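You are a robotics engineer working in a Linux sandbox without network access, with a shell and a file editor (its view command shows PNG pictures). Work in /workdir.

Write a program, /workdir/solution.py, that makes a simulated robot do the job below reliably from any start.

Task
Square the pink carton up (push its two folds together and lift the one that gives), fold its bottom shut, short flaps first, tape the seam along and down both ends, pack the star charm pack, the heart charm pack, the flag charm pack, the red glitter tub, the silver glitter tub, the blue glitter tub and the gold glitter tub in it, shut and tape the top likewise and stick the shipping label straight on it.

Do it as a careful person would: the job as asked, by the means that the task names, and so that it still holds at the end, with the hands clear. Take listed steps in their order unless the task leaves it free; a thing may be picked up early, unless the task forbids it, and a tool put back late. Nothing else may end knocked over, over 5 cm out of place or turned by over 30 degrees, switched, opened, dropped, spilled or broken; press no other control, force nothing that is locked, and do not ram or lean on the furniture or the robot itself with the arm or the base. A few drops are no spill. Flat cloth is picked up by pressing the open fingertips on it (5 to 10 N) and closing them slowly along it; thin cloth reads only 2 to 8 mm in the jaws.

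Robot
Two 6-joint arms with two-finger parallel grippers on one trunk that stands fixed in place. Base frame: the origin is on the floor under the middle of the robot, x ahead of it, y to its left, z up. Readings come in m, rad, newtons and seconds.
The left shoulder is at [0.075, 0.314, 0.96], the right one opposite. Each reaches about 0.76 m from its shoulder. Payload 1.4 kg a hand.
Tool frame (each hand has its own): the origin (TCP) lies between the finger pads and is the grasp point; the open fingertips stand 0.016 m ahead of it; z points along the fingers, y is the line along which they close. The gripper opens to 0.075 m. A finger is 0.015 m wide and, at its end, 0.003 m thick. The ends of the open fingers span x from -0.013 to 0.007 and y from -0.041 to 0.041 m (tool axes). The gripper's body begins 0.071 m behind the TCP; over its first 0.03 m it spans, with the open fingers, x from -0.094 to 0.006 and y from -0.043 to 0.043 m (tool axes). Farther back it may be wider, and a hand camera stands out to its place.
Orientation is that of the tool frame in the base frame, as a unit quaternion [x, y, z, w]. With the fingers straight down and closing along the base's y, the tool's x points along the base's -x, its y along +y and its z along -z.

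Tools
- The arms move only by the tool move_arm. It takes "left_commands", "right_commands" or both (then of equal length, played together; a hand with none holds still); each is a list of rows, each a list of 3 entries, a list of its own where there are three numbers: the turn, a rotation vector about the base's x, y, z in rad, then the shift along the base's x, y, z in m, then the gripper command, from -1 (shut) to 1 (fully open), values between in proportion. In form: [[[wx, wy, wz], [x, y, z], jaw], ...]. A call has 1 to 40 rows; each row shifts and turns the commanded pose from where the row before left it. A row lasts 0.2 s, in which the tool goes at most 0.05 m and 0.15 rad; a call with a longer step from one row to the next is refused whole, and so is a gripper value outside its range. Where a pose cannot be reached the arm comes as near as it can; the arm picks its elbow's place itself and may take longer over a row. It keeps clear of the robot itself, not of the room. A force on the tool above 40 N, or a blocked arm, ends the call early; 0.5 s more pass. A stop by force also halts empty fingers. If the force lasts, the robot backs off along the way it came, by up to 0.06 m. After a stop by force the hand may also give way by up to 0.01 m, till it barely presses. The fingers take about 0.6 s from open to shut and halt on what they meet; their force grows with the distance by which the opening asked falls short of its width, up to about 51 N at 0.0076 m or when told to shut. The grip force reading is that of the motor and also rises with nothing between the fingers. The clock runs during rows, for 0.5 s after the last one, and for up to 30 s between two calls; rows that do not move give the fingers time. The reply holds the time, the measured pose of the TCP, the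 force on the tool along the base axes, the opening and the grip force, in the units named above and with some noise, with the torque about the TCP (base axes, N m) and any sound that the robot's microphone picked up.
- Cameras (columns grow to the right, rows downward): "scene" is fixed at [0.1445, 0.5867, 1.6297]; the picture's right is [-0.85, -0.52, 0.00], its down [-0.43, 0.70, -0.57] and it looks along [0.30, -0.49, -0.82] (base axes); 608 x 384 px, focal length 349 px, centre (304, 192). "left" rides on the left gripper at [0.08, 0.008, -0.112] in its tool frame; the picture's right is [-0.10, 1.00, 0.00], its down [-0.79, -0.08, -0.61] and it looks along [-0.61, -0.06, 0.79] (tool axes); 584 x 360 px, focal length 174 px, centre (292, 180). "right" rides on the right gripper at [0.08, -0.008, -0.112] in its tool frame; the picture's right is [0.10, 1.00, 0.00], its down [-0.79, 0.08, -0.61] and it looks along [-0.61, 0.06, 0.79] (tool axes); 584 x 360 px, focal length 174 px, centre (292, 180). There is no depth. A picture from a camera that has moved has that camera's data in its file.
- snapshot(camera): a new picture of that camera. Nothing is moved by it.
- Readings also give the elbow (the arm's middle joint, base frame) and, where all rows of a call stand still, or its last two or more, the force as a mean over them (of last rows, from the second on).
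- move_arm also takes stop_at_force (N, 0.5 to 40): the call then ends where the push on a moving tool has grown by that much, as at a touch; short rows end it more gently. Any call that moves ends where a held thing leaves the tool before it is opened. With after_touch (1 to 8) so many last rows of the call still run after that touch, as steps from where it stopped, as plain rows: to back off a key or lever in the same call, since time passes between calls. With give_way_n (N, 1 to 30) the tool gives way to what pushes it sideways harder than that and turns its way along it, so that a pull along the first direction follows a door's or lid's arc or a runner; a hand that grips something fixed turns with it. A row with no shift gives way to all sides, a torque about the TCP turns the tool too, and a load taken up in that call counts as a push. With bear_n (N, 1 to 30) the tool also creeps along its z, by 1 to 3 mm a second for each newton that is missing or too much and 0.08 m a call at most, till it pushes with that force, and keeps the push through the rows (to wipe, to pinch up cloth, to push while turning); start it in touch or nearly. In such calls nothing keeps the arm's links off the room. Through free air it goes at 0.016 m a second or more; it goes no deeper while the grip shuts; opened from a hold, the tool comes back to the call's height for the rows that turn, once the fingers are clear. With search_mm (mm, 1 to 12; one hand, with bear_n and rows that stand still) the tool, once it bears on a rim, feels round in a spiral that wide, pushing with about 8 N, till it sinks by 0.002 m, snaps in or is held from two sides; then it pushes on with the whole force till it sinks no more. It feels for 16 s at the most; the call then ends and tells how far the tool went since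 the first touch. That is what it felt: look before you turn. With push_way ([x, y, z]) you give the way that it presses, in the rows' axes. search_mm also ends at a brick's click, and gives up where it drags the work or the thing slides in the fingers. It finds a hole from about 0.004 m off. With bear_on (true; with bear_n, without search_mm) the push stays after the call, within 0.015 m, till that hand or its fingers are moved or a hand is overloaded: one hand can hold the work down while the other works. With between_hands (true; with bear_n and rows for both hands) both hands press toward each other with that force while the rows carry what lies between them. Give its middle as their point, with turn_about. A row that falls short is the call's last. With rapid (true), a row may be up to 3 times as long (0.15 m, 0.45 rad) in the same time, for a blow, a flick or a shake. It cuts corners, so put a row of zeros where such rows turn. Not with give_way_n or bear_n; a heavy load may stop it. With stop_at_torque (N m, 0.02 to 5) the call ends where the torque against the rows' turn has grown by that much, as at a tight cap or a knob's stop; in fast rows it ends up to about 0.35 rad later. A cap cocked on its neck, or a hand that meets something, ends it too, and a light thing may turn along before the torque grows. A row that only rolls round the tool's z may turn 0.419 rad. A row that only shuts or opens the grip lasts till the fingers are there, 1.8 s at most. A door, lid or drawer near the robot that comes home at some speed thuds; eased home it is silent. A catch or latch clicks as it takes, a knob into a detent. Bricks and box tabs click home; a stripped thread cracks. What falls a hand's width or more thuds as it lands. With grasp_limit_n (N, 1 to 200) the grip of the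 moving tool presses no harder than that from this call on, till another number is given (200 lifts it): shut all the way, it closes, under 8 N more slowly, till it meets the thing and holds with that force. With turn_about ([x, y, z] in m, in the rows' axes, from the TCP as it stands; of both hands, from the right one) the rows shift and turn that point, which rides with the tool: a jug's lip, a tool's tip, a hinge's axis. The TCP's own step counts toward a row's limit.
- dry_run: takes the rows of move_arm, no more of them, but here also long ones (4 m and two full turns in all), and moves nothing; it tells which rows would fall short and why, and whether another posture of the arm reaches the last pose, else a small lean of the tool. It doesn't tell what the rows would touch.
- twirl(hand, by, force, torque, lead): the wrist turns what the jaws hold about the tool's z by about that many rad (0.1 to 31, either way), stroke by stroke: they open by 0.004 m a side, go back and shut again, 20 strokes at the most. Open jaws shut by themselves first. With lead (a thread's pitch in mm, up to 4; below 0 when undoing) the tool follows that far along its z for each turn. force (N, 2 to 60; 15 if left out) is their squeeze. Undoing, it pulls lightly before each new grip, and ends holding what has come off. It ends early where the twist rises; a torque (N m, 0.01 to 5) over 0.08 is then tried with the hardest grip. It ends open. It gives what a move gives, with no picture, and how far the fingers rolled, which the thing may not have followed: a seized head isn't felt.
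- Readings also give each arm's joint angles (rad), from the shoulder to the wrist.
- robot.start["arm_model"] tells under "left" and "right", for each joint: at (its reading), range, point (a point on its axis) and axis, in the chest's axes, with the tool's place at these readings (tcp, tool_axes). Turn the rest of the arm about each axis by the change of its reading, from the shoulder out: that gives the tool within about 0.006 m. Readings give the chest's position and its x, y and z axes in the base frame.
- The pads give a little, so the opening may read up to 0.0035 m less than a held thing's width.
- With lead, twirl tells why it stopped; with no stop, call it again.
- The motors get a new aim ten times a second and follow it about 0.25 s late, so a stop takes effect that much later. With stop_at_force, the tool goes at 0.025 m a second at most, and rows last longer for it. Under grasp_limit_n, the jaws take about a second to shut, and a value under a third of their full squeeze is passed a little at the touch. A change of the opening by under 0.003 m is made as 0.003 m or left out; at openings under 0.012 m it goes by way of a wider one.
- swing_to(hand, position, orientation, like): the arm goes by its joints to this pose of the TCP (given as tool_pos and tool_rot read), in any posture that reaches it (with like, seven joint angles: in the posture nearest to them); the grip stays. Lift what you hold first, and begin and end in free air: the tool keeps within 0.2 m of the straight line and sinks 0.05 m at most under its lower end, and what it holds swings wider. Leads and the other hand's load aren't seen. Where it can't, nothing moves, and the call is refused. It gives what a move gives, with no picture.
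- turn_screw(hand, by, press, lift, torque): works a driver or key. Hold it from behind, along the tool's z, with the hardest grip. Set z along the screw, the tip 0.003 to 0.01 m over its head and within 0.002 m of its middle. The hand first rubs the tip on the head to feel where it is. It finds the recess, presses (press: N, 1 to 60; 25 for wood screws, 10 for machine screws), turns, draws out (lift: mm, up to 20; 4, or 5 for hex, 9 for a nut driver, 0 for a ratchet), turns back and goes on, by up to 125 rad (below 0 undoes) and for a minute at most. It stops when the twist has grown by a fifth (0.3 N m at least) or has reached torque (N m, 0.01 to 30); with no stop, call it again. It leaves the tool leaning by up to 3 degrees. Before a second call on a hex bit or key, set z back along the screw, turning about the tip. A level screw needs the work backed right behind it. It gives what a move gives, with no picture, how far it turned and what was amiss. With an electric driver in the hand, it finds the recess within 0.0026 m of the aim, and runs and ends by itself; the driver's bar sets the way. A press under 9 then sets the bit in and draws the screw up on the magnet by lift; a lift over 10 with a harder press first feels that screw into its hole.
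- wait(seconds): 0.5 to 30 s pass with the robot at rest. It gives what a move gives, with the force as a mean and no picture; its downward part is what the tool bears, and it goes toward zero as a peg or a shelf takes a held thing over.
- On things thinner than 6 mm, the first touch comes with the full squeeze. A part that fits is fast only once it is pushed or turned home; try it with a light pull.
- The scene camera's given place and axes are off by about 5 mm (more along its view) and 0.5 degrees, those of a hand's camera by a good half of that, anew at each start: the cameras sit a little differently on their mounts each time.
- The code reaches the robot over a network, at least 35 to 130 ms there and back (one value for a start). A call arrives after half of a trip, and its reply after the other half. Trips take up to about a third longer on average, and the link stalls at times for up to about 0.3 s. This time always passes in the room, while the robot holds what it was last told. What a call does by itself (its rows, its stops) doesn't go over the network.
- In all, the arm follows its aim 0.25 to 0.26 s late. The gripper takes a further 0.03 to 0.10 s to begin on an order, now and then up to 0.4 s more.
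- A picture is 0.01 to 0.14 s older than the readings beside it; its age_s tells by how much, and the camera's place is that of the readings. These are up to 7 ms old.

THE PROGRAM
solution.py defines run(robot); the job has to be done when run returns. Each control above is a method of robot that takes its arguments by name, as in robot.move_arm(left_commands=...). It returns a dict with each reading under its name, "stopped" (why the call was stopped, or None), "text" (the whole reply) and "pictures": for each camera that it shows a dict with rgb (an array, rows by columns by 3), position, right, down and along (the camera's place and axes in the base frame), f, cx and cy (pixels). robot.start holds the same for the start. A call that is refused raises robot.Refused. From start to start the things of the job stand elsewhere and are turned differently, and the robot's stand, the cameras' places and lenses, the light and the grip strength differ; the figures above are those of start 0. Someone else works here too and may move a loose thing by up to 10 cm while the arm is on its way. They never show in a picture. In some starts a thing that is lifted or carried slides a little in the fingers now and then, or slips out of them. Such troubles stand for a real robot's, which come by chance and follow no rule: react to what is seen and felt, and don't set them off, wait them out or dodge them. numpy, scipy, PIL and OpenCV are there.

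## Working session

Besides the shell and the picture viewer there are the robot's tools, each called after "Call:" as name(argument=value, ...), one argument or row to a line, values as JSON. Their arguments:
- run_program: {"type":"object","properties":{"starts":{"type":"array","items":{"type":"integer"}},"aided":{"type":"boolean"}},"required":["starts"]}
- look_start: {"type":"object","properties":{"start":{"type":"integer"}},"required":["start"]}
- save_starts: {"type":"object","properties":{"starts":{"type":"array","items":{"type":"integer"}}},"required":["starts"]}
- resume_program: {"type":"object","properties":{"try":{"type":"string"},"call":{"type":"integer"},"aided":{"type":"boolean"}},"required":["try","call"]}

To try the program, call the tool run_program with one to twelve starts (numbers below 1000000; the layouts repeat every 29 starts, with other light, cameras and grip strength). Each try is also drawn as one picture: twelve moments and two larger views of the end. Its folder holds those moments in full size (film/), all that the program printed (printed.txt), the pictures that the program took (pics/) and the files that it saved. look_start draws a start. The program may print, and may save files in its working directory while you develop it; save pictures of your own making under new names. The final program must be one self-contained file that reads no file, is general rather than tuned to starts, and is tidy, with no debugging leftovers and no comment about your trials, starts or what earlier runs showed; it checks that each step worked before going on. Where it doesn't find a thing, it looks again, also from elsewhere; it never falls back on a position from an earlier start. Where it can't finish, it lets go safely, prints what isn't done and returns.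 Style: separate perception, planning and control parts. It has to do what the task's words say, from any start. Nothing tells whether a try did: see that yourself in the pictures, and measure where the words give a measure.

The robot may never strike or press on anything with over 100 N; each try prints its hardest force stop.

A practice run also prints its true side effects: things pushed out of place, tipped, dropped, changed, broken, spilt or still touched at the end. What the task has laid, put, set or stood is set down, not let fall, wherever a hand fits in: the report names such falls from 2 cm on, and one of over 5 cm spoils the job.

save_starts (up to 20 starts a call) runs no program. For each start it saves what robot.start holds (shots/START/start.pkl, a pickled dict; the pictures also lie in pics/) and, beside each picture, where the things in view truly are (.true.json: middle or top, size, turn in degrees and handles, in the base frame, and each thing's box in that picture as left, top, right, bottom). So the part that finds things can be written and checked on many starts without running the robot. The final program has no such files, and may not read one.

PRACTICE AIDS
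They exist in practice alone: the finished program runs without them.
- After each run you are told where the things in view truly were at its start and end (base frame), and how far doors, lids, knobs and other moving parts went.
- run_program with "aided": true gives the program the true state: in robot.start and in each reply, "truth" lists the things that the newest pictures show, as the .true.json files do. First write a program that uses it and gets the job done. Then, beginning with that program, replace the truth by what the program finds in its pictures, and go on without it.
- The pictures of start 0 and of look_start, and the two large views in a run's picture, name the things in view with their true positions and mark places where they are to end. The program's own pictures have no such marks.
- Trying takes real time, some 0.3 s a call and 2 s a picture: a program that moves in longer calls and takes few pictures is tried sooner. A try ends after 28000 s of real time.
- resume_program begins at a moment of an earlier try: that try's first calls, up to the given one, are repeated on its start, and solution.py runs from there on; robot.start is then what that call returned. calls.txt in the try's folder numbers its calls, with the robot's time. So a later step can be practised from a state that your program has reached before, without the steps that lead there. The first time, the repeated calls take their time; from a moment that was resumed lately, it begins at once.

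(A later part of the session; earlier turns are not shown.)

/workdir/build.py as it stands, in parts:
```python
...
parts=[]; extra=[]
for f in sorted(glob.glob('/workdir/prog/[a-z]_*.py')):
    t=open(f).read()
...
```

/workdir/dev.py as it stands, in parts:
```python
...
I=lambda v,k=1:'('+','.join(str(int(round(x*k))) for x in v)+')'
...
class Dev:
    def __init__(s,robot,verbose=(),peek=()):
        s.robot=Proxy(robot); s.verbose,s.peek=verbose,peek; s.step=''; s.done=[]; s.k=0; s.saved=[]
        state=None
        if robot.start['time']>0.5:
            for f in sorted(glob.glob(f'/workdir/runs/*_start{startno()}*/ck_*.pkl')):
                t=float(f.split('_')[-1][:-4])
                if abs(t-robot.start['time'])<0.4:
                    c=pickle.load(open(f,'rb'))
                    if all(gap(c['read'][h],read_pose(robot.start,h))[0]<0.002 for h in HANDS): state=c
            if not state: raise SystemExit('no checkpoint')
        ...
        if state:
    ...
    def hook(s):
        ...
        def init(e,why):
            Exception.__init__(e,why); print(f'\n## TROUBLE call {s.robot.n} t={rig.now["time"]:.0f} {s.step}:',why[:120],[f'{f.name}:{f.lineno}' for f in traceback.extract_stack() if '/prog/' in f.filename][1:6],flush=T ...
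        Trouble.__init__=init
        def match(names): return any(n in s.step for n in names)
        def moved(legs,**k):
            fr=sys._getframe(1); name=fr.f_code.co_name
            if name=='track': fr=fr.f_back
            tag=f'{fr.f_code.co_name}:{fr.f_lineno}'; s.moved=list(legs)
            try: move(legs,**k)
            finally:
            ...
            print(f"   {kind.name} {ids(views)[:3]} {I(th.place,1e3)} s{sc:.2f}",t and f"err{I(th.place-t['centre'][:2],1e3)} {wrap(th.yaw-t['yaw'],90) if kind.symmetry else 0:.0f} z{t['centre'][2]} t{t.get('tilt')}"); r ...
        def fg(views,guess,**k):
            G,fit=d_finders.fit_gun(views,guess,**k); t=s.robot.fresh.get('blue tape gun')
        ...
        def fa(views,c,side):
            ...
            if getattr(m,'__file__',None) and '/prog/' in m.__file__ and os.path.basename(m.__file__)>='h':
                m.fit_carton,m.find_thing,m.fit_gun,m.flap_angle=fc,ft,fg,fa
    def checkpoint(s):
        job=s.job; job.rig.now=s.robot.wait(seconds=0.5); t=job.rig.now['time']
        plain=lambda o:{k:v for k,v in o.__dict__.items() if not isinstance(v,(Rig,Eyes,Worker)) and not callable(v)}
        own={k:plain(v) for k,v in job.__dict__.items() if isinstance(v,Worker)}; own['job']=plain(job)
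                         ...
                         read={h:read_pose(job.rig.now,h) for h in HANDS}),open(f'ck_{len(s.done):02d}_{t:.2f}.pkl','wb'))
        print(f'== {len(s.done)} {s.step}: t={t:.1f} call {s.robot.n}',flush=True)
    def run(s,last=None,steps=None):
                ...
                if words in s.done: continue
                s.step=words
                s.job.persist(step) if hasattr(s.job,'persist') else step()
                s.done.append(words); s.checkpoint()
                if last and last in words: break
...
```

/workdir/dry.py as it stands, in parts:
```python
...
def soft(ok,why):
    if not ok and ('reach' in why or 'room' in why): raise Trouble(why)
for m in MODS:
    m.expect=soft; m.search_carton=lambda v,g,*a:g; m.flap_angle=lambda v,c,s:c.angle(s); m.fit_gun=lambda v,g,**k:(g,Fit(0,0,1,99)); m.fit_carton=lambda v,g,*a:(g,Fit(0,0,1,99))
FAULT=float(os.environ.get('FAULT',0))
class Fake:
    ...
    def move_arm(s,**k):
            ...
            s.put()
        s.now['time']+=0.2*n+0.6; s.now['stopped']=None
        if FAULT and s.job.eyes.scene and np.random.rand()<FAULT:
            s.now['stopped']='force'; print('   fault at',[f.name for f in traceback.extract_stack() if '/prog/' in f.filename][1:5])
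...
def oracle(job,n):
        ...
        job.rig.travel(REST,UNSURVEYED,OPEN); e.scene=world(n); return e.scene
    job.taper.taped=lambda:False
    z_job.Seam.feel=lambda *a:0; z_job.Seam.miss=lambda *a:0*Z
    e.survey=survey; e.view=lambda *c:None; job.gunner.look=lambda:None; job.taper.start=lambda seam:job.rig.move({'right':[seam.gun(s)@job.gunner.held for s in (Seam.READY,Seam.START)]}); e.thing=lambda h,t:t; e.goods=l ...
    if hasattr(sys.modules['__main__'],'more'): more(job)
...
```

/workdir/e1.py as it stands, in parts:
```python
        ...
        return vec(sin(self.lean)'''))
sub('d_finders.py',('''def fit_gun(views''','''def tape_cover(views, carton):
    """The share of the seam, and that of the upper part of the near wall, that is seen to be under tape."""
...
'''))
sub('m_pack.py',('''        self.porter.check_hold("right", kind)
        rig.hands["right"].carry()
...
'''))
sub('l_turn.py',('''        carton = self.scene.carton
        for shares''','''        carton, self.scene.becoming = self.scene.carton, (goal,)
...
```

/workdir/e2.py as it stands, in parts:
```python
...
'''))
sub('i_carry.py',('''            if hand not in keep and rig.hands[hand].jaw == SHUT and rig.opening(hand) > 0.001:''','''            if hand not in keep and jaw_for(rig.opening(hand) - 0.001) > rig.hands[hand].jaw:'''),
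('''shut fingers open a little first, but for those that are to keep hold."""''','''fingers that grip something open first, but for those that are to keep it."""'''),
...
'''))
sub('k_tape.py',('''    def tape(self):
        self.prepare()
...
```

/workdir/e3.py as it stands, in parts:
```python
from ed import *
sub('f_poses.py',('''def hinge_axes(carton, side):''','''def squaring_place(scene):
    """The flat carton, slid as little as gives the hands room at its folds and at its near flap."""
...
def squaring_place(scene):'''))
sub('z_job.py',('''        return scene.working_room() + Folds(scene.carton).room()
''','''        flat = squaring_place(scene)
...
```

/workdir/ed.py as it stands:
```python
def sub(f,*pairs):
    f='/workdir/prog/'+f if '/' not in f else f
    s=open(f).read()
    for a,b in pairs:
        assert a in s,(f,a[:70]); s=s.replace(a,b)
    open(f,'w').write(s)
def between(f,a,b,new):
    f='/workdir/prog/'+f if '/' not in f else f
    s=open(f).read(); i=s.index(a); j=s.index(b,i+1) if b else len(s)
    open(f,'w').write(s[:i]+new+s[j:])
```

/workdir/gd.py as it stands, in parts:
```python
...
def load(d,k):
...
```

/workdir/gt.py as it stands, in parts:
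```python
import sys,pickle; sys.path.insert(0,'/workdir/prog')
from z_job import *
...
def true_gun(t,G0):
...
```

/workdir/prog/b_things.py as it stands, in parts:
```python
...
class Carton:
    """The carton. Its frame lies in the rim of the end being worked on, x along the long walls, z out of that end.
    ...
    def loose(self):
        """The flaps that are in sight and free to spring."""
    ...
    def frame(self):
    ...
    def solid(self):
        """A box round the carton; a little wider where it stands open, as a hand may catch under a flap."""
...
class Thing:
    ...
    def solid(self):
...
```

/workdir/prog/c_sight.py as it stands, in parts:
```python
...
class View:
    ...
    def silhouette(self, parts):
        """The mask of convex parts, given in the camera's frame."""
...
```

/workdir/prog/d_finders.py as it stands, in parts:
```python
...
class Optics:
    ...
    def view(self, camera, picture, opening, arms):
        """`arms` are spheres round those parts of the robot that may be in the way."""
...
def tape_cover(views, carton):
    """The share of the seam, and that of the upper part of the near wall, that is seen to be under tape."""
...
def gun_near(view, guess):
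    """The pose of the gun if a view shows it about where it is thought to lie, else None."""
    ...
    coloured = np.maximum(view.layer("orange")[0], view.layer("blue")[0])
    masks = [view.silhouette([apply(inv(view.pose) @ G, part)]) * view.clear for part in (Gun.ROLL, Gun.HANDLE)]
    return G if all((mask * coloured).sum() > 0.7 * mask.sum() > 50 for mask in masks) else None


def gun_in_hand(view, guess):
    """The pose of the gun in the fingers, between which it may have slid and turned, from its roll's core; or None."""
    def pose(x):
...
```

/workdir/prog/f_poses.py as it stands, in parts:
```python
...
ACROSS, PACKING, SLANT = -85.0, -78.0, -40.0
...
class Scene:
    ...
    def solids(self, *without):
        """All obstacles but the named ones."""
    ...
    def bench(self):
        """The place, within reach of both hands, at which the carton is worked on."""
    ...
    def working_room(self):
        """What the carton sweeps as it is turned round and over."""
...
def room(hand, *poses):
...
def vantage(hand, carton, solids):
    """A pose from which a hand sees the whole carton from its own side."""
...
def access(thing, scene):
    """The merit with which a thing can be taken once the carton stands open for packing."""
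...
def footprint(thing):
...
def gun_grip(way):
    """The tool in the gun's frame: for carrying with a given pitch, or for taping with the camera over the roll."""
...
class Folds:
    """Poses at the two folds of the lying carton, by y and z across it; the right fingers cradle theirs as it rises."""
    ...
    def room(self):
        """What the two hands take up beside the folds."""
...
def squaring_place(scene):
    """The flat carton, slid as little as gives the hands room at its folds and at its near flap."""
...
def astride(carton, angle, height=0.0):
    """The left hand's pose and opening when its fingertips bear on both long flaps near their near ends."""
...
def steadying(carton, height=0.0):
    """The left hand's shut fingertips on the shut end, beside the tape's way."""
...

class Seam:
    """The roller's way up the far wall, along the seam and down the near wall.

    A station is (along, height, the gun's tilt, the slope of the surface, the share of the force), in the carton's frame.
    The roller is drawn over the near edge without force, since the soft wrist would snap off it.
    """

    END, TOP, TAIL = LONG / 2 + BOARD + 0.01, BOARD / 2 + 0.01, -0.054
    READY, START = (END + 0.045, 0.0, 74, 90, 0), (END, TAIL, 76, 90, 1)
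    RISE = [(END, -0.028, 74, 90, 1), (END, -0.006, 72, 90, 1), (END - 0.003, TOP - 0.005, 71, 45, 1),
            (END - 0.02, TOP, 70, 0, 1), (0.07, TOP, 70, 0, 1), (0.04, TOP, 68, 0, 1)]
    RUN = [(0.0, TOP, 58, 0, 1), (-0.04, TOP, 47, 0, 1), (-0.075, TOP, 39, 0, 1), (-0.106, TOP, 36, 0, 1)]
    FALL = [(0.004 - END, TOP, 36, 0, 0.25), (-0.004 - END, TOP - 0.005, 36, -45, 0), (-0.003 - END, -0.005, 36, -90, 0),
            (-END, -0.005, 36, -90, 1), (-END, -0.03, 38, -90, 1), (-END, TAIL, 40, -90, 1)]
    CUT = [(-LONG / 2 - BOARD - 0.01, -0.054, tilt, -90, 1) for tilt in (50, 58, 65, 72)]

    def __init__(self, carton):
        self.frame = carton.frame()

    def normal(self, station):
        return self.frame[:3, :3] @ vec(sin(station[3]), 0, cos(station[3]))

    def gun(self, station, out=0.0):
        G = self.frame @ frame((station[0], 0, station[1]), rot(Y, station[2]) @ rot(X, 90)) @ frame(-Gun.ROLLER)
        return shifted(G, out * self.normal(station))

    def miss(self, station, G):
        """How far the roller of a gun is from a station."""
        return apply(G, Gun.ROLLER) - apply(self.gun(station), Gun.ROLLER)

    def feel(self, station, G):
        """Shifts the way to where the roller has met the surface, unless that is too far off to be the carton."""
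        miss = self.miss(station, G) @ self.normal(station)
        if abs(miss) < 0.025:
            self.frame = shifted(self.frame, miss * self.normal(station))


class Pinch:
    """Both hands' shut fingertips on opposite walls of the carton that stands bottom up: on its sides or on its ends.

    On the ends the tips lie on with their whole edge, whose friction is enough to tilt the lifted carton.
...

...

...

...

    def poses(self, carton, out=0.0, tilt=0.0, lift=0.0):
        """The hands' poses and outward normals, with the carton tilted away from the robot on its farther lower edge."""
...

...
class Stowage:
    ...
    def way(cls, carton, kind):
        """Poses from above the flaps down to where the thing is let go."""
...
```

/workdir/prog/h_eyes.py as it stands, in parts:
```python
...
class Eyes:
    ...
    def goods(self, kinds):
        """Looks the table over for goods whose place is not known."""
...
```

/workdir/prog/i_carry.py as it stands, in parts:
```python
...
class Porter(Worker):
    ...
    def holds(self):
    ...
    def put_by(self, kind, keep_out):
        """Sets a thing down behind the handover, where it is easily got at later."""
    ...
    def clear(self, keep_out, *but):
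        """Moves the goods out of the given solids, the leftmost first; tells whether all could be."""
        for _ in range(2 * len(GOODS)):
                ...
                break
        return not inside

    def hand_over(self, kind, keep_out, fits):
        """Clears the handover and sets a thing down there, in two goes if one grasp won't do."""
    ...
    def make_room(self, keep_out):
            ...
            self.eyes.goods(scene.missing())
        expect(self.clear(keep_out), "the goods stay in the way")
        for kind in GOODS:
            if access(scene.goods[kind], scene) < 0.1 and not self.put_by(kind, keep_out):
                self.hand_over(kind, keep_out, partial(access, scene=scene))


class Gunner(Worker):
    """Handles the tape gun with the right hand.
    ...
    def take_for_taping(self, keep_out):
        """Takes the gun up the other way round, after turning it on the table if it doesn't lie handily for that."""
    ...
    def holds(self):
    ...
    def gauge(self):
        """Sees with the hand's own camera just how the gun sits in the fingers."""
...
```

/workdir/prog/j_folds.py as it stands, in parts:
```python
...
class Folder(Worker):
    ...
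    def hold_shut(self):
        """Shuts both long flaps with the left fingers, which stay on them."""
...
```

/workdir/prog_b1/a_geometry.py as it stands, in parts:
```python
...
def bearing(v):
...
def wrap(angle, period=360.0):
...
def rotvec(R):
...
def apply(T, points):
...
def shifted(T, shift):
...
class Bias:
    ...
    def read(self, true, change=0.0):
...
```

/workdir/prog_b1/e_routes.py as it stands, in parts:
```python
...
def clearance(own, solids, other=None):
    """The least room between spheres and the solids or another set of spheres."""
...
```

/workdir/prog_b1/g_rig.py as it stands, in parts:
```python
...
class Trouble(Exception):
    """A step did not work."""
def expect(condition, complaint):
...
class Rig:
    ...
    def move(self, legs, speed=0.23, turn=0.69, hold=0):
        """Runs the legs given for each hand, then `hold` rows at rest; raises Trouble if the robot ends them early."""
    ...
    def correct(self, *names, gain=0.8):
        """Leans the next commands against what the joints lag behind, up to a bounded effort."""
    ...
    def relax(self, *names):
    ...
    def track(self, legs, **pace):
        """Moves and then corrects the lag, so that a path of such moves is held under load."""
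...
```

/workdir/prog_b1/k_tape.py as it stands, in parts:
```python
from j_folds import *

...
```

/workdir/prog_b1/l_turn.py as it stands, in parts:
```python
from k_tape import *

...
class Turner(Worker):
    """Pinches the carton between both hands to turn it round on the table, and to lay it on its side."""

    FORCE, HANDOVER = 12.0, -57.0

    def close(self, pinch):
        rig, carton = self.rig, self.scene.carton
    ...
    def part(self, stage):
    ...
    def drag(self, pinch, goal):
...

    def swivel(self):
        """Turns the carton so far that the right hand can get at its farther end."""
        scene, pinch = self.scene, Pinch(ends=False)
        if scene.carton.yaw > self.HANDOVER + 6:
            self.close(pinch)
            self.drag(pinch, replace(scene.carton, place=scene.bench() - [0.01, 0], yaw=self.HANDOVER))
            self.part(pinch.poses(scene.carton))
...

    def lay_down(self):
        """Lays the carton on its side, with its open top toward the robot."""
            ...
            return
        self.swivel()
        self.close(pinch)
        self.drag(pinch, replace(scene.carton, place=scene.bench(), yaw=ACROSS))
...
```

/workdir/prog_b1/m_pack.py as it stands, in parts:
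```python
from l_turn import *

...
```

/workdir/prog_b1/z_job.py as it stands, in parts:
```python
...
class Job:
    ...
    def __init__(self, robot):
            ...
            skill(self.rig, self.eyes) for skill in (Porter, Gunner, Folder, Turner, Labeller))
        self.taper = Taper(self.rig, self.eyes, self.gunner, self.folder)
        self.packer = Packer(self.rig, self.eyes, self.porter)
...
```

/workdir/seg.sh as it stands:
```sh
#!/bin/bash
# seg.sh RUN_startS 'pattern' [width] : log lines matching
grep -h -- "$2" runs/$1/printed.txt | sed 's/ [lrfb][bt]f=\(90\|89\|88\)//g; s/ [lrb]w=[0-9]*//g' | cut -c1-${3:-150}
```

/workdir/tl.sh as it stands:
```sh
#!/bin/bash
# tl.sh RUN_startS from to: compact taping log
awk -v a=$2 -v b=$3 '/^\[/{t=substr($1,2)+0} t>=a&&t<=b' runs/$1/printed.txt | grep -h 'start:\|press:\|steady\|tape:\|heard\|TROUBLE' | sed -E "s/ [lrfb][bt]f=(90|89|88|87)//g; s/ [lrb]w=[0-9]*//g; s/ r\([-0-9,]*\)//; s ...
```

```bash
cd /workdir && cat > /tmp/e.py <<'EOF'
import sys; sys.path.insert(0,'/workdir')
from ed import *
between('f_poses.py','class Seam:','class Pinch:','''class Seam:
    """The roller's way up the far wall, along the seam and down the near wall.

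    A station is (along, height, the gun's tilt, the slope of the surface), in the carton's frame. `felt` tells for
    each of the three faces how much farther out than it was seen the roller has met it.
    """

    END, TOP, TAIL = LONG / 2 + BOARD + 0.01, BOARD / 2 + 0.01, -0.056
    READY, START, RISE = (END + 0.045, 0.0, 74, 90), (END, TAIL, 76, 90), [(END, -0.028, 74, 90), (END, -0.006, 72, 90)]
    CREST, ONSET = [(END - 0.003, TOP - 0.005, 71, 45), (END - 0.02, TOP, 70, 0)], [(0.07, TOP, 70, 0), (0.04, TOP, 68, 0)]
    RUN = [(0.0, TOP, 58, 0), (-0.04, TOP, 47, 0), (-0.075, TOP, 39, 0), (-0.106, TOP, 36, 0)]
    BRINK, BEYOND, UNDER = (0.004 - END, TOP, 36, 0), (-END, TOP - 0.003, 36, -90), (-END, -0.009, 36, -90)
    FALL = [(-END, -0.03, 38, -90), (-END, TAIL, 40, -90)]
    CUT = [(-END, TAIL, 50, -90), (-END, TAIL, 58, -90), (-END, TAIL, 65, -90), (-END, TAIL, 72, -90)]

    def __init__(self, carton):
        self.frame, self.felt = carton.frame(), {90: 0.0, 0: 0.0, -90: 0.0}

    def normal(self, station):
        return self.frame[:3, :3] @ vec(sin(station[3]), 0, cos(station[3]))

    def gun(self, station, out=0.0):
        along, height, tilt, _ = station
        roller = along + (self.felt[90] if along > 0 else -self.felt[-90]), 0, height + self.felt[0]
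        return shifted(self.frame @ frame(roller, rot(Y, tilt) @ rot(X, 90)) @ frame(-Gun.ROLLER), out * self.normal(station))

    def within_reach(self):
        return room("right", *(self.gun(station) @ gun_grip("taping") for station in (self.READY, self.START, *self.CREST))) > 0.04

    def miss(self, station, G):
        """How far the roller of a gun is from a station."""
        return apply(G, Gun.ROLLER) - apply(self.gun(station), Gun.ROLLER)

    def feel(self, station, G):
        """Shifts the way to where the roller has met a face, unless that is too far off to be the carton."""
        miss = self.miss(station, G) @ self.normal(station)
        if station[3] in self.felt and abs(self.felt[station[3]] + miss) < 0.025:
            self.felt[station[3]] += miss


''')
sub('d_finders.py',("""    masks = [view.silhouette([apply(inv(view.pose) @ G, part)]) * view.clear for part in (Gun.ROLL, Gun.HANDLE)]
    return G if all((mask * coloured).sum() > 0.7 * mask.sum() > 50 for mask in masks) else None""",
"""    masks = [view.silhouette([apply(inv(view.pose) @ G, part)]) * view.clear for part in (Gun.ROLL, Gun.HANDLE)]
    return G if all((mask * coloured).sum() > share * mask.sum() > 50 for mask, share in zip(masks, (0.4, 0.78))) else None"""))
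EOF
python3 /tmp/e.py
python3 - <<'EOF'
import re
p='/workdir/prog/'
t=open(p+'l_turn.py').read()
t=t.replace('from k_tape import *','from j_folds import *')
t=t[:t.index('    def swivel')]+'''    def swivel(self, yaw):
        """Turns the carton that stands at a slant, and draws it onto the bench."""
        scene, pinch = self.scene, Pinch(ends=False)
        self.close(pinch)
        self.drag(pinch, replace(scene.carton, place=scene.bench() - [0.01, 0], yaw=yaw))
        self.part(pinch.poses(scene.carton))
        expect(self.eyes.carton(scene.carton, lean=2, loose=scene.carton.loose()).yaw < yaw + 6, "the carton did not turn")

'''+t[t.index('    def lay_down'):]
t=t.replace('        self.swivel()\n','        if scene.carton.yaw > self.HANDOVER + 6:\n            self.swivel(self.HANDOVER)\n')
t=t.replace('''    """Pinches the carton between both hands to turn it round on the table, and to lay it on its side."""
''','''    """Pinches the carton between both hands to turn it round on the table, and to lay it on its side.

    From the yaw HANDOVER on, the right hand can get at the carton's farther end.
    """
''')
open(p+'k_turn.py','w').write(t)
import os; os.remove(p+'l_turn.py'); os.remove(p+'k_tape.py')
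t=open(p+'m_pack.py').read().replace('from l_turn import *','from l_tape import *'); open(p+'m_pack.py','w').write(t)
t=open(p+'z_job.py').read().replace('self.gunner, self.folder)','self.gunner, self.folder, self.turner)'); open(p+'z_job.py','w').write(t)
open(p+'l_tape.py','w').write('''from k_turn import *

# ---------------------------------------------------------------------------------------------------------------------
# Control: taping
# ---------------------------------------------------------------------------------------------------------------------


class Taper(Worker):
    """Tapes the seam of the end that is up: the right hand rolls the gun, the left one holds the carton.

    The tape is heard to rip as it unrolls, and to snap where a strip ends. `whole` is set once one is laid in a piece.
    """

    FORCE, EASED = 5.5, 4.8

    def __init__(self, rig, eyes, gunner, folder, turner):
        super().__init__(rig, eyes)
        self.gunner, self.folder, self.turner = gunner, folder, turner
        self.seam, self.stops, self.whole = None, 0, False

    def tool(self, station, out=0.0):
        return self.seam.gun(station, out) @ self.gunner.held

    def gun(self):
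        return self.rig.pose("right") @ inv(self.gunner.held)

    def go_on(self, motion):
        """Repeats a motion that is stopped, a few times in all, as the tape ties the gun to the carton till it is cut."""
        while True:
            try:
                return motion()
            except Trouble:
                self.stops += 1
                if self.stops > 3 or not self.gunner.holds():
                    raise

    def glide(self, station, out):
        self.go_on(lambda: self.rig.track({"right": self.tool(station, out)}, speed=0.05))

    def press(self, station, force):
        self.go_on(lambda: self.rig.move({"right": (self.tool(station), -force * self.seam.normal(station))}, speed=0.05))

    def roll(self, stations, force=FORCE, gain=0.0):
        """Leads the roller through stations with an even force. It can be steered only where it rolls along the top."""
        for station in stations:
            self.press(station, force)
            self.seam.feel(station, self.gun())
            self.rig.hands["right"].aim = self.tool(station)
            self.rig.correct("right", gain=gain)

    def prepare(self):
        """Takes the gun to the far end of the carton, and shuts the flaps."""
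        scene, gunner = self.scene, self.gunner
        if not Seam(scene.carton).within_reach():
            self.turner.swivel(SLANT - 2)
        self.go({"left": vantage("left", scene.carton, scene.solids())})
        gunner.take_for_taping(scene.working_room())
        self.go({"right": Seam(scene.carton).gun(Seam.READY) @ gunner.held})
        gunner.gauge()
        self.eyes.carton(scene.carton, ["left"], lean=2)
        self.folder.hold_shut()
        self.seam, self.stops = Seam(scene.carton), 0

    def start(self):
        """Presses the tape's end on the far wall and rolls up it, harder each time till the tape has taken."""
        rig = self.rig
        rig.track({"right": [self.tool(Seam.READY), self.tool(Seam.START, 0.015)]}, speed=0.1)
        rig.move({"left": -14 * Z})
        for force in (self.FORCE, 7, 8.5):
            self.glide(Seam.START, 0.006)
            self.roll([Seam.START] * 2, force)
            rig.heard = ""
            self.roll(Seam.RISE, force)
            if "rip" in rig.heard:
                return
            self.glide(Seam.RISE[-1], 0.012)
        raise Trouble("the tape doesn't take")

    def steady(self):
        """Takes the left fingers off the flaps, which the tape now holds, and bears down beside the tape's way."""
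        rig, carton = self.rig, self.scene.carton
        rig.relax("left")
        rig.move({"left": [astride(carton, 90, 0.02)[0], (steadying(carton, 0.025), SHUT)]}, speed=0.12)
        rig.correct("left")
        rig.move({"left": [steadying(carton, 0.002), (steadying(carton), -18 * Z)]}, speed=0.05)
        rig.correct("left", gain=0.5)

    def round_edge(self):
        """Draws the roller clear of the near edge, off which the soft wrist would snap, and presses it on just below."""
        def below(margin):
            return self.seam.miss(Seam.UNDER, self.gun())[2] < margin

        self.press(Seam.BRINK, 0.25 * self.FORCE)
        for out in (0.01, 0.016, 0.022):
            self.glide(Seam.BEYOND, out)
            self.glide(Seam.UNDER, out)
            if below(0.007):
                self.glide(Seam.UNDER, 0.004)
                self.roll([Seam.UNDER], self.EASED)
                if below(0.009):
                    return
            self.rig.relax("right")
        raise Trouble("the roller doesn't get round the edge")

    def lay_strip(self):
        self.prepare()
        rig = self.rig
        self.start()
        self.roll(Seam.CREST)
        self.roll(Seam.ONSET, gain=0.5)
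        self.go_on(self.steady)
        self.roll(Seam.RUN, gain=0.5)
        self.round_edge()
        self.roll(Seam.FALL[:1], self.EASED)
        torn, rig.heard = "snap" in rig.heard, ""
        for last in Seam.FALL[1:] + Seam.CUT:
            self.roll([last], self.EASED)
            if "snap" in rig.heard:
                break
        rig.relax()
        rig.move({"right": self.tool(last, 0.02)}, speed=0.06)
        rig.move({"left": steadying(self.scene.carton, 0.05), "right": shifted(self.tool(last, 0.03), 0.09 * Z)}, speed=0.12)
        expect("snap" in rig.heard, "the tape was not cut")
        expect(not torn, "the tape tore on the way")
        self.whole = True

    def tape(self):
        if not self.whole:
            self.lay_strip()
            self.gunner.put(self.gunner.berth)
        carton = self.eyes.carton(self.scene.carton, lean=2)
        self.whole = False
        expect(min(tape_cover(self.eyes.latest, carton)) > 0.7, "the tape doesn't lie along the seam and down the wall")
''')
EOF
cat build.py; cat dry_more.py 2>/dev/null; cat gt.py | head -30; grep -n "k_tape\|l_turn" *.py *.sh | head
```

```text
"""python3 build.py [OUT]: joins prog/ into one self-contained file"""
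import glob,re,sys
parts=[]; extra=[]
for f in sorted(glob.glob('/workdir/prog/[a-z]_*.py')):
    t=open(f).read()
    if parts:
        extra+=re.findall(r'^from scipy.*\n',t,re.M)
        t=re.sub(r'^from \S+ import .*\n','',t,flags=re.M).lstrip('\n')
    parts.append(t.rstrip('\n')+'\n')
text='\n\n'.join(parts).replace('import numpy as np\n','import numpy as np\n'+''.join(sorted(set(extra))),1)
out=sys.argv[1] if len(sys.argv)>1 else '/workdir/solution.py'
open(out,'w').write(text); compile(text,out,'exec'); print(out,text.count('\n'),'lines')
import ast,collections
names=[n.name if hasattr(n,'name') else None for n in ast.parse(text).body]
for n in ast.parse(text).body:
    if isinstance(n,ast.Assign): names+=[x.id for t in n.targets for x in ast.walk(t) if isinstance(x,ast.Name)]
print('defined twice:',[k for k,v in collections.Counter(names).items() if k and v>1])
if os.environ.get('TRACE'):
    _shift=Porter.shift
    def shift(self,kind,wanted,keep_out,fits=lambda t:1.0,nested=False):
        a=self.scene.goods[kind].place.copy(); r=_shift(self,kind,wanted,keep_out,fits,nested); t=self.scene.goods[kind]
        print('    shift',kind.name,a,'->',t.place,'want',wanted,'fits %.2f'%fits(t)); return r
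    Porter.shift=shift
    _rel=best_release
    def rel(hand,thing,grasp,places,solids,fits):
        r=_rel(hand,thing,grasp,places,solids,fits)
        if r[0] is None:
            held=inv(upright(thing.place,thing.yaw))@grasp
            print('     none',thing.kind.name,hand,len(places),'yaw',bearing(grasp[:,2]),'pitch',np.degrees(np.arccos(-grasp[2,2])),[round(comfort(hand,thing,upright(p,thing.yaw)@held,solids),1) for p in places[::8]])
        return r
    import i_carry; i_carry.best_release=rel
import sys,pickle; sys.path.insert(0,'/workdir/prog')
from z_job import *
from scipy.optimize import least_squares
np.set_printoptions(precision=3,suppress=True,linewidth=200)
def true_gun(t,G0):
    def res(w):
        R=G0[:3,:3]@Rotation.from_rotvec(w).as_matrix()
        return np.r_[(R@vec(-0.094,-0.0175,0)-(vec(*t['handles'][0])-t['centre']))*1e3, (np.degrees(np.arccos(R[2,2]))-t['tilt'])*2, wrap(bearing(R[:,0])-t['yaw'])*2*np.hypot(*R[:2,0])]
    r=least_squares(res,np.zeros(3)); return frame(t['centre'],G0[:3,:3]@Rotation.from_rotvec(r.x).as_matrix()),r.fun
def delta(A,B):
    D=inv(A)@B; return np.round(D[:3,3]*1e3,1),np.round(np.degrees(rotvec(D[:3,:3])),1)
class Refused(Exception): pass
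import __main__; __main__.Refused=Refused
e1.py:255:between('k_tape.py','    def press(self','    def prepare(','''    def press(self, seam, station, force):
e1.py:287:between('k_tape.py','    def tape(self)',None,'''    def steady(self, carton):
e1.py:316:sub('k_tape.py',('self.gunner, self.folder = gunner, folder','self.gunner, self.folder, self.stops = gunner, folder, 0'),
e1.py:330:sub('l_turn.py',('''        carton = self.scene.carton
e2.py:43:sub('k_tape.py',('''    def tape(self):
```

```bash
cd /workdir && cat > /tmp/e.py <<'EOF'
import sys; sys.path.insert(0,'/workdir')
from ed import *
between('./dev.py','        def fg(views,guess,**k):','        def fa(','''        def fg(view,guess):
            G=d_finders.gun_near(view,guess); t=s.robot.fresh.get('blue tape gun')
            print(f"   gun {ids([view])}",G is not None and f"{I(G[:3,3],1e3)} y{bearing(G[:,0]):.0f} d{I((inv(guess)@G)[:3,3],1e3)}",t and G is not None and f"err{I(G[:3,3]-t['centre'],1e3)} {wrap(bearing(G[:,0])-t['yaw']):.1f}"); return G
        def fh(view,guess):
            import gt
            G=d_finders.gun_in_hand(view,guess); t=s.robot.fresh.get('blue tape gun')
            print(f"   in hand {ids([view])}",G is not None and f"d{I((inv(guess)@G)[:3,3],1e3)}{I(np.degrees(rotvec((inv(guess)@G)[:3,:3])))}",t and G is not None and f"roller err{I(G[:3,:3].T@(apply(G,Gun.ROLLER)-apply(gt.true_gun(t,G)[0],Gun.ROLLER)),1e3)}"); return G
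''')
sub('./dev.py',("m.fit_carton,m.find_thing,m.fit_gun,m.flap_angle=fc,ft,fg,fa","m.fit_carton,m.find_thing,m.gun_near,m.gun_in_hand,m.flap_angle=fc,ft,fg,fh,fa"),
 ("            if name=='track': fr=fr.f_back\n","            if name=='track': fr=fr.f_back\n            while fr.f_code.co_name in ('<lambda>','go_on','press','glide','roll'): fr=fr.f_back\n"),
 ("                s.step=words\n","                s.step=words\n                if s.job.rig.now['time']>s.limit: print('## OUT OF TIME'); break\n"),
 ("verbose=(),peek=()):\n","verbose=(),peek=(),limit=1e9):\n        s.limit=limit\n"),
 ("print(f'== {len(s.done)}","print(f'\\n== {len(s.done)}"),
 ("if not isinstance(v,(Rig,Eyes,Worker)) and not callable(v)}","if not isinstance(v,(Rig,Eyes,Worker)) and not callable(v) and k!='troubles'}"))
sub('./dry.py',("m.fit_gun=lambda v,g,**k:(g,Fit(0,0,1,99));","m.gun_near=lambda v,g:g; m.tape_cover=lambda v,c:(1,1);"),
 ("    job.taper.taped=lambda:False\n",""),
 ("job.gunner.look=lambda:None; job.taper.start=lambda seam:job.rig.move({'right':[seam.gun(s)@job.gunner.held for s in (Seam.READY,Seam.START)]});","job.gunner.gauge=lambda:None;"),
 ("e.label_on_feeder=lambda h:False","e.label_on_feeder=lambda:False"),
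 ("s.now['stopped']=None\n","s.now['stopped']=None; s.now['heard']='rip'\n"))
sub('./tl.sh',("'start:\\|press:\\|steady\\|tape:\\|heard\\|TROUBLE'","'start:\\|round_edge\\|steady\\|lay_strip\\|heard\\|TROUBLE\\|in hand'"))
EOF
python3 /tmp/e.py
python3 - <<'EOF'
import sys; sys.path.insert(0,'/workdir')
from gt import *
import glob
W=pickle.load(open('/workdir/worlds.pkl','rb'))
for n in (2,16,18,22,24,25,27):
    f=glob.glob(f'/workdir/runs/058_start{n}/ck_01_*.pkl')[0]
    W[n]=pickle.load(open(f,'rb'))['scene']
pickle.dump(W,open('/workdir/worlds.pkl','wb')); print(sorted(W))
for x,y in ((0.445,-0.165),(0.445,-0.14),(0.47,-0.165),(0.5,-0.165),(0.5,-0.14),(0.52,-0.15)):
    o=[]
    for yaw in (-25,-30,-35,-40,-45,-50):
        s=Seam(Carton(vec(x,y),yaw)); o.append([round(room('right',s.gun(st)@gun_grip('taping')),2) for st in (Seam.READY,Seam.START,Seam.CREST[0])])
    print(x,y,o)
EOF
(OMP_NUM_THREADS=1 TRACE=1 python3 dry.py -l 'make room' 24 > /tmp/a.txt 2>&1 &) ; OMP_NUM_THREADS=1 python3 dry.py 2; cat /tmp/a.txt; ./seg.sh 058_start24 'shift\|glitter\|charm' 140 | head -50
```

```text
[0, 1, 2, 4, 6, 7, 8, 10, 14, 16, 18, 19, 20, 22, 24, 25, 27, 28]
0.445 -0.165 [[np.float64(0.55), np.float64(0.67), np.float64(0.72)], [np.float64(0.71), np.float64(0.73), np.float64(0.79)], [np.float64(0.77), np.float64(0.8), np.float64(0.86)], [np.float64(0.84), np.float64(0.87), np.float64(0.94)], [np.float64(0.9), np.float64(0.94), np.float64(1.03)], [np.float64(0.98), np.float64(1.02), np.float64(1.08)]]
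0.445 -0.14 [[np.float64(0.59), np.float64(0.71), np.float64(0.77)], [np.float64(0.74), np.float64(0.78), np.float64(0.84)], [np.float64(0.82), np.float64(0.85), np.float64(0.92)], [np.float64(0.89), np.float64(0.92), np.float64(1.0)], [np.float64(0.96), np.float64(1.0), np.float64(1.07)], [np.float64(1.03), np.float64(1.08), np.float64(1.1)]]
0.47 -0.165 [[np.float64(0.25), np.float64(0.67), np.float64(0.72)], [np.float64(0.5), np.float64(0.73), np.float64(0.79)], [np.float64(0.66), np.float64(0.8), np.float64(0.86)], [np.float64(0.8), np.float64(0.87), np.float64(0.94)], [np.float64(0.91), np.float64(0.94), np.float64(1.03)], [np.float64(0.98), np.float64(1.02), np.float64(1.08)]]
0.5 -0.165 [[np.float64(-0.22), np.float64(0.67), np.float64(0.62)], [np.float64(-0.1), np.float64(0.73), np.float64(0.75)], [np.float64(0.38), np.float64(0.8), np.float64(0.85)], [np.float64(0.57), np.float64(0.87), np.float64(0.94)], [np.float64(0.72), np.float64(0.94), np.float64(1.01)], [np.float64(0.84), np.float64(1.02), np.float64(1.06)]]
0.5 -0.14 [[np.float64(-0.19), np.float64(0.71), np.float64(0.64)], [np.float64(0.11), np.float64(0.77), np.float64(0.76)], [np.float64(0.42), np.float64(0.84), np.float64(0.86)], [np.float64(0.6), np.float64(0.92), np.float64(0.94)], [np.float64(0.74), np.float64(1.0), np.float64(1.01)], [np.float64(0.85), np.float64(1.08), np.float64(1.07)]]
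0.52 -0.15 [[np.float64(-0.33), np.float64(0.55), np.float64(0.45)], [np.float64(-0.21), np.float64(0.71), np.float64(0.6)], [np.float64(0.01), np.float64(0.83), np.float64(0.72)], [np.float64(0.38), np.float64(0.9), np.float64(0.82)], [np.float64(0.57), np.float64(0.97), np.float64(0.9)], [np.float64(0.71), np.float64(1.06), np.float64(0.97)]]
2
shfrsbg
t=937 cpu=36
   fold the bottom's short flaps: arms -0.009@fold_short_flaps:109
   fold the bottom's long flaps: arms 0.009@fold_long_flaps:168
   tape the bottom: things -0.007@let_go:34, arms 0.012@lay_strip:121
   lay the carton on its side: clutter 0.003@close:21/l7
   pack 5 of the goods: clutter -0.007@descend:24/l10
   fold the top's short flaps: arms -0.008@fold_short_flaps:109
   start the top's first long flap: clutter -0.003@start_long_flap:149/l20
   tape the top: things -0.007@let_go:34, arms 0.011@lay_strip:121
   stick the label on: clutter -0.012@peel:31/l8
    shift silver glitter tub [0.507 0.005] -> [0.513 0.17 ] want [0.568 0.135] fits 1.00
    shift star charm pack [ 0.463 -0.068] -> [0.438 0.215] want [0.568 0.135] fits 1.00
     none flag charm pack right 30 yaw 13.499999999999998 pitch 44.0 [np.float64(-12.4), np.float64(-12.7), np.float64(-16.7), np.float64(-17.5)]
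    shift flag charm pack [ 0.681 -0.101] -> [ 0.681 -0.101] want [0.568 0.135] fits -10.93
    shift silver glitter tub [0.513 0.17 ] -> [0.453 0.29 ] want [0.513 0.17 ] fits 1.00
    shift heart charm pack [0.658 0.198] -> [0.648 0.14 ] want [0.568 0.135] fits 0.95
    shift flag charm pack [ 0.681 -0.101] -> [0.513 0.17 ] want [0.568 0.135] fits 1.00
24

t=89 cpu=4
   make room: clutter -0.008@descend:24/l7
   silver glitter tub [21] (506,6) s0.57 err(-4,2) 0 z0.758 t0
   silver glitter tub [26] (506,7) s0.60 err(-4,3) 0 z0.758 t0
   silver glitter tub [27] (515,170) s0.97 err(-3,3) 0 z0.758 t0
   star charm pack [28] (465,-67) s0.95 err(-2,1) 0 z0.753 t0
   star charm pack [29] (438,219) s0.94 err(-4,2) 0 z0.753 t0
```

```bash
cd /workdir && sed -i 's/\*self.CREST))) > 0.04/*self.CREST))) > 0.12/' prog/f_poses.py; grep -v '^\[' runs/058_start24/printed.txt | cut -c1-200 | head -50; python3 - <<'EOF'
import sys; sys.path.insert(0,'/workdir')
from gt import *
import glob
for k in ('01','02'):
    sc=pickle.load(open(glob.glob(f'/workdir/runs/058_start24/ck_{k}_*.pkl')[0],'rb'))['scene']
    print(sc.front,sc.bench(),sc.carton, squaring_place(sc).place)
    flat=squaring_place(sc)
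    ko=[sc.working_room(),Folds(flat).room(),[flat.solid()]]
    for t in sc.goods.values(): print(t.kind.name,t.place,round(t.yaw),[round(clearance(footprint(t),k),3) for k in ko],round(access(t,sc),2))
W=pickle.load(open('/workdir/worlds.pkl','rb'))
print(type(W[24]))
EOF
```

```text
   carton [0] (504,-235) y-92 l88 f(0,0,0,0) a0.95 n113  | 
   shipping label [0, 0, 0] (715,22) s0.96 None
== 1 find the things: t=84.4 call 45
== 2 lay the gun aside: t=85.5 call 46
   silver glitter tub [21] (506,6) s0.57 err(-4,2) 0 z0.758 t0
   silver glitter tub [26] (506,7) s0.60 err(-4,3) 0 z0.758 t0
   silver glitter tub [27] (515,170) s0.97 err(-3,3) 0 z0.758 t0
   star charm pack [28] (465,-67) s0.95 err(-2,1) 0 z0.753 t0
   star charm pack [29] (438,219) s0.94 err(-4,2) 0 z0.753 t0

## TROUBLE call 87 t=136 make room: the goods stay in the way ['make_room:52', 'make_room:165', 'expect:18']
Trying again: the goods stay in the way.
   carton [30, 31, 32] (502,-233) y-92 l89 f(-1,1,0,0) a0.97 n292 err(-1,2,0) 0.3 | C(503,-235,742) y-92 t0 bw=178
   carton [30, 31, 32] (502,-233) y-92 l89 f(-1,1,0,0) a0.97 n292 err(-1,2,0) 0.3 | C(503,-235,742) y-92 t0 bw=178
   carton [33, 34, 35] (502,-234) y-92 l89 f(-2,4,0,2) a0.97 n304 err(-1,1,0) 0.3 | C(503,-235,742) y-92 t0 bw=178

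## TROUBLE call 96 t=146 make room: the goods stay in the way ['make_room:52', 'make_room:165', 'expect:18']
Trying again: the goods stay in the way.
   carton [36, 37, 38] (500,-234) y-92 l89 f(-3,4,0,2) a0.98 n293 err(-3,1,0) 0.4 | C(503,-235,742) y-92 t0 bw=178
   carton [36, 37, 38] (500,-234) y-92 l89 f(-3,4,0,2) a0.98 n293 err(-3,1,0) 0.4 | C(503,-235,742) y-92 t0 bw=178
   carton [39, 40, 41] (501,-234) y-92 l89 f(-3,4,0,3) a0.97 n311 err(-2,1,0) 0.4 | C(503,-235,742) y-92 t0 bw=178

## TROUBLE call 105 t=156 make room: the goods stay in the way ['make_room:52', 'make_room:165', 'expect:18']
TROUBLE make room : the goods stay in the way @ ['persist:77', 'make_room:52', 'make_room:165', 'expect:18']
C(503,-235,742) y-92 t0 bw=178
                                                                                                                                                                                                        
0.3780000000000002 [ 0.5   -0.165] Carton(place=array([ 0.501, -0.234]), yaw=np.float64(-91.87261918481191), lean=np.float64(88.00000801807738), standing=False, floored=False, flaps=(np.float64(-3.9087839984982675e-06), np.float64(7.0780799070287365e-06), np.float64(6.373228727114999e-06), np.float64(9.661975058656938e-06))) [ 0.501 -0.234]
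star charm pack [ 0.463 -0.068] 38 [np.float64(-0.053), np.float64(-0.027), np.float64(0.023)] -4.07
heart charm pack [0.658 0.198] 0 [np.float64(0.177), np.float64(0.171), np.float64(0.295)] -0.27
flag charm pack [ 0.681 -0.101] 14 [np.float64(-0.001), np.float64(0.113), np.float64(0.024)] -10.93
red glitter tub [0.472 0.107] 0 [np.float64(0.087), np.float64(0.06), np.float64(0.21)] 1
blue glitter tub [0.562 0.094] 0 [np.float64(0.074), np.float64(0.051), np.float64(0.2)] 1
gold glitter tub [0.614 0.011] 0 [np.float64(0.006), np.float64(0.049), np.float64(0.119)] 0.57
silver glitter tub [0.507 0.005] 0 [np.float64(-0.015), np.float64(-0.009), np.float64(0.109)] -0.21
0.3780000000000002 [ 0.5   -0.165] Carton(place=array([ 0.501, -0.234]), yaw=np.float64(-91.87261918481191), lean=np.float64(88.00000801807738), standing=False, floored=False, flaps=(np.float64(-3.9087839984982675e-06), np.float64(7.0780799070287365e-06), np.float64(6.373228727114999e-06), np.float64(9.661975058656938e-06))) [ 0.501 -0.234]
star charm pack [ 0.463 -0.068] 38 [np.float64(-0.053), np.float64(-0.027), np.float64(0.023)] -4.07
heart charm pack [0.658 0.198] 0 [np.float64(0.177), np.float64(0.171), np.float64(0.295)] -0.27
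flag charm pack [ 0.681 -0.101] 14 [np.float64(-0.001), np.float64(0.113), np.float64(0.024)] -10.93
red glitter tub [0.472 0.107] 0 [np.float64(0.087), np.float64(0.06), np.float64(0.21)] 1
blue glitter tub [0.562 0.094] 0 [np.float64(0.074), np.float64(0.051), np.float64(0.2)] 1
gold glitter tub [0.614 0.011] 0 [np.float64(0.006), np.float64(0.049), np.float64(0.119)] 0.57
silver glitter tub [0.507 0.005] 0 [np.float64(-0.015), np.float64(-0.009), np.float64(0.109)] -0.21
<class 'f_poses.Scene'>
```

```bash
cd /workdir && ls runs/058_start24/ runs/058_start24/film | head -50; python3 sh.py 058_start24 1 2 $(ls runs/058_start24/pics | grep scene.png | tail -1 | sed 's/.png//')
```

```text
runs/058_start24/:
calls.txt
ck_01_84.40.pkl
ck_02_85.50.pkl
film
film.png
fit000.pkl
fit030.pkl
fit033.pkl
fit036.pkl
fit039.pkl
pics
printed.txt
solution.py
v021.pkl
v022.pkl
v023.pkl
v024.pkl
v025.pkl
v026.pkl
v027.pkl
v028.pkl
v029.pkl
v030.pkl
v031.pkl
v032.pkl
v033.pkl
v034.pkl
v035.pkl
v036.pkl
v037.pkl
v038.pkl
v039.pkl
v040.pkl
v041.pkl

runs/058_start24/film:
00_0s.png
01_16s.png
02_29s.png
03_47s.png
04_58s.png
05_84s.png
06_94s.png
07_112s.png
08_125s.png
09_141s.png
10_152s.png
11_163s.png
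```

```bash
cd /workdir && cat > /tmp/e.py <<'EOF'
import sys; sys.path.insert(0,'/workdir')
from ed import *
sub('i_carry.py',('''        expect(self.clear(keep_out), "the goods stay in the way")
        for kind in GOODS:
            if access(scene.goods[kind], scene) < 0.1 and not self.put_by(kind, keep_out):
                self.hand_over(kind, keep_out, partial(access, scene=scene))
''','''        self.clear(keep_out)
        for kind in GOODS:
            thing = scene.goods[kind]
            if (access(thing, scene) < 0.1 or clearance(footprint(thing), keep_out) < 0) and not self.put_by(kind, keep_out):
                self.hand_over(kind, keep_out, partial(access, scene=scene))
        expect(min(clearance(footprint(thing), keep_out) for thing in scene.goods.values()) > -0.015, "the goods stay in the way")
'''),('''        """Moves the goods out of the given solids, the leftmost first; tells whether all could be."""''','''        """Moves the goods out of the given solids, the leftmost first, as far as that can be done."""'''),
('''                break
        return not inside
''','''                break
'''))
sub('./dry.py',("'reach' in why or 'room' in why","'reach' in why or 'room' in why or 'in the way' in why"))
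EOF
python3 /tmp/e.py; python3 vv.py 058_start24 21 26 27; grep -h "glitter tub \[\|charm pack \[" runs/058_start*/printed.txt | awk '{for(i=1;i<=NF;i++) if($i~/^s0|^s1/) print $1,$i}' | sort | awk '{a[$1]=a[$1]" "substr($2,3)} END{for(k in a) print k,a[k]}'
```

```text
star  .87 .89 .89 .92 .93 .93 .93 .93 .93 .94 .94 .94 .94 .94 .95 .95 .95 .96 .96
gold  .74 .79 .86 .89 .90 .90 .90 .91 .93 .95 .96 .96 .97
flag  .73 .78 .79 .80 .82 .82 .82 .83 .85 .86 .86 .91 .91 .91 .92
red  .46 .77 .88 .90 .90 .91 .93 .93 .93 .93 .93 .93 .94 .95 .95
left=1  .93
heart  .80 .93 .94 .96 .97 .97 .98
silver  .57 .57 .60 .60 .63 .66 .74 .77 .81 .85 .85 .86 .95 .96 .96 .97
blue  .80 .87 .89 .89 .91 .92 .92 .94 .94 .95 .96
```

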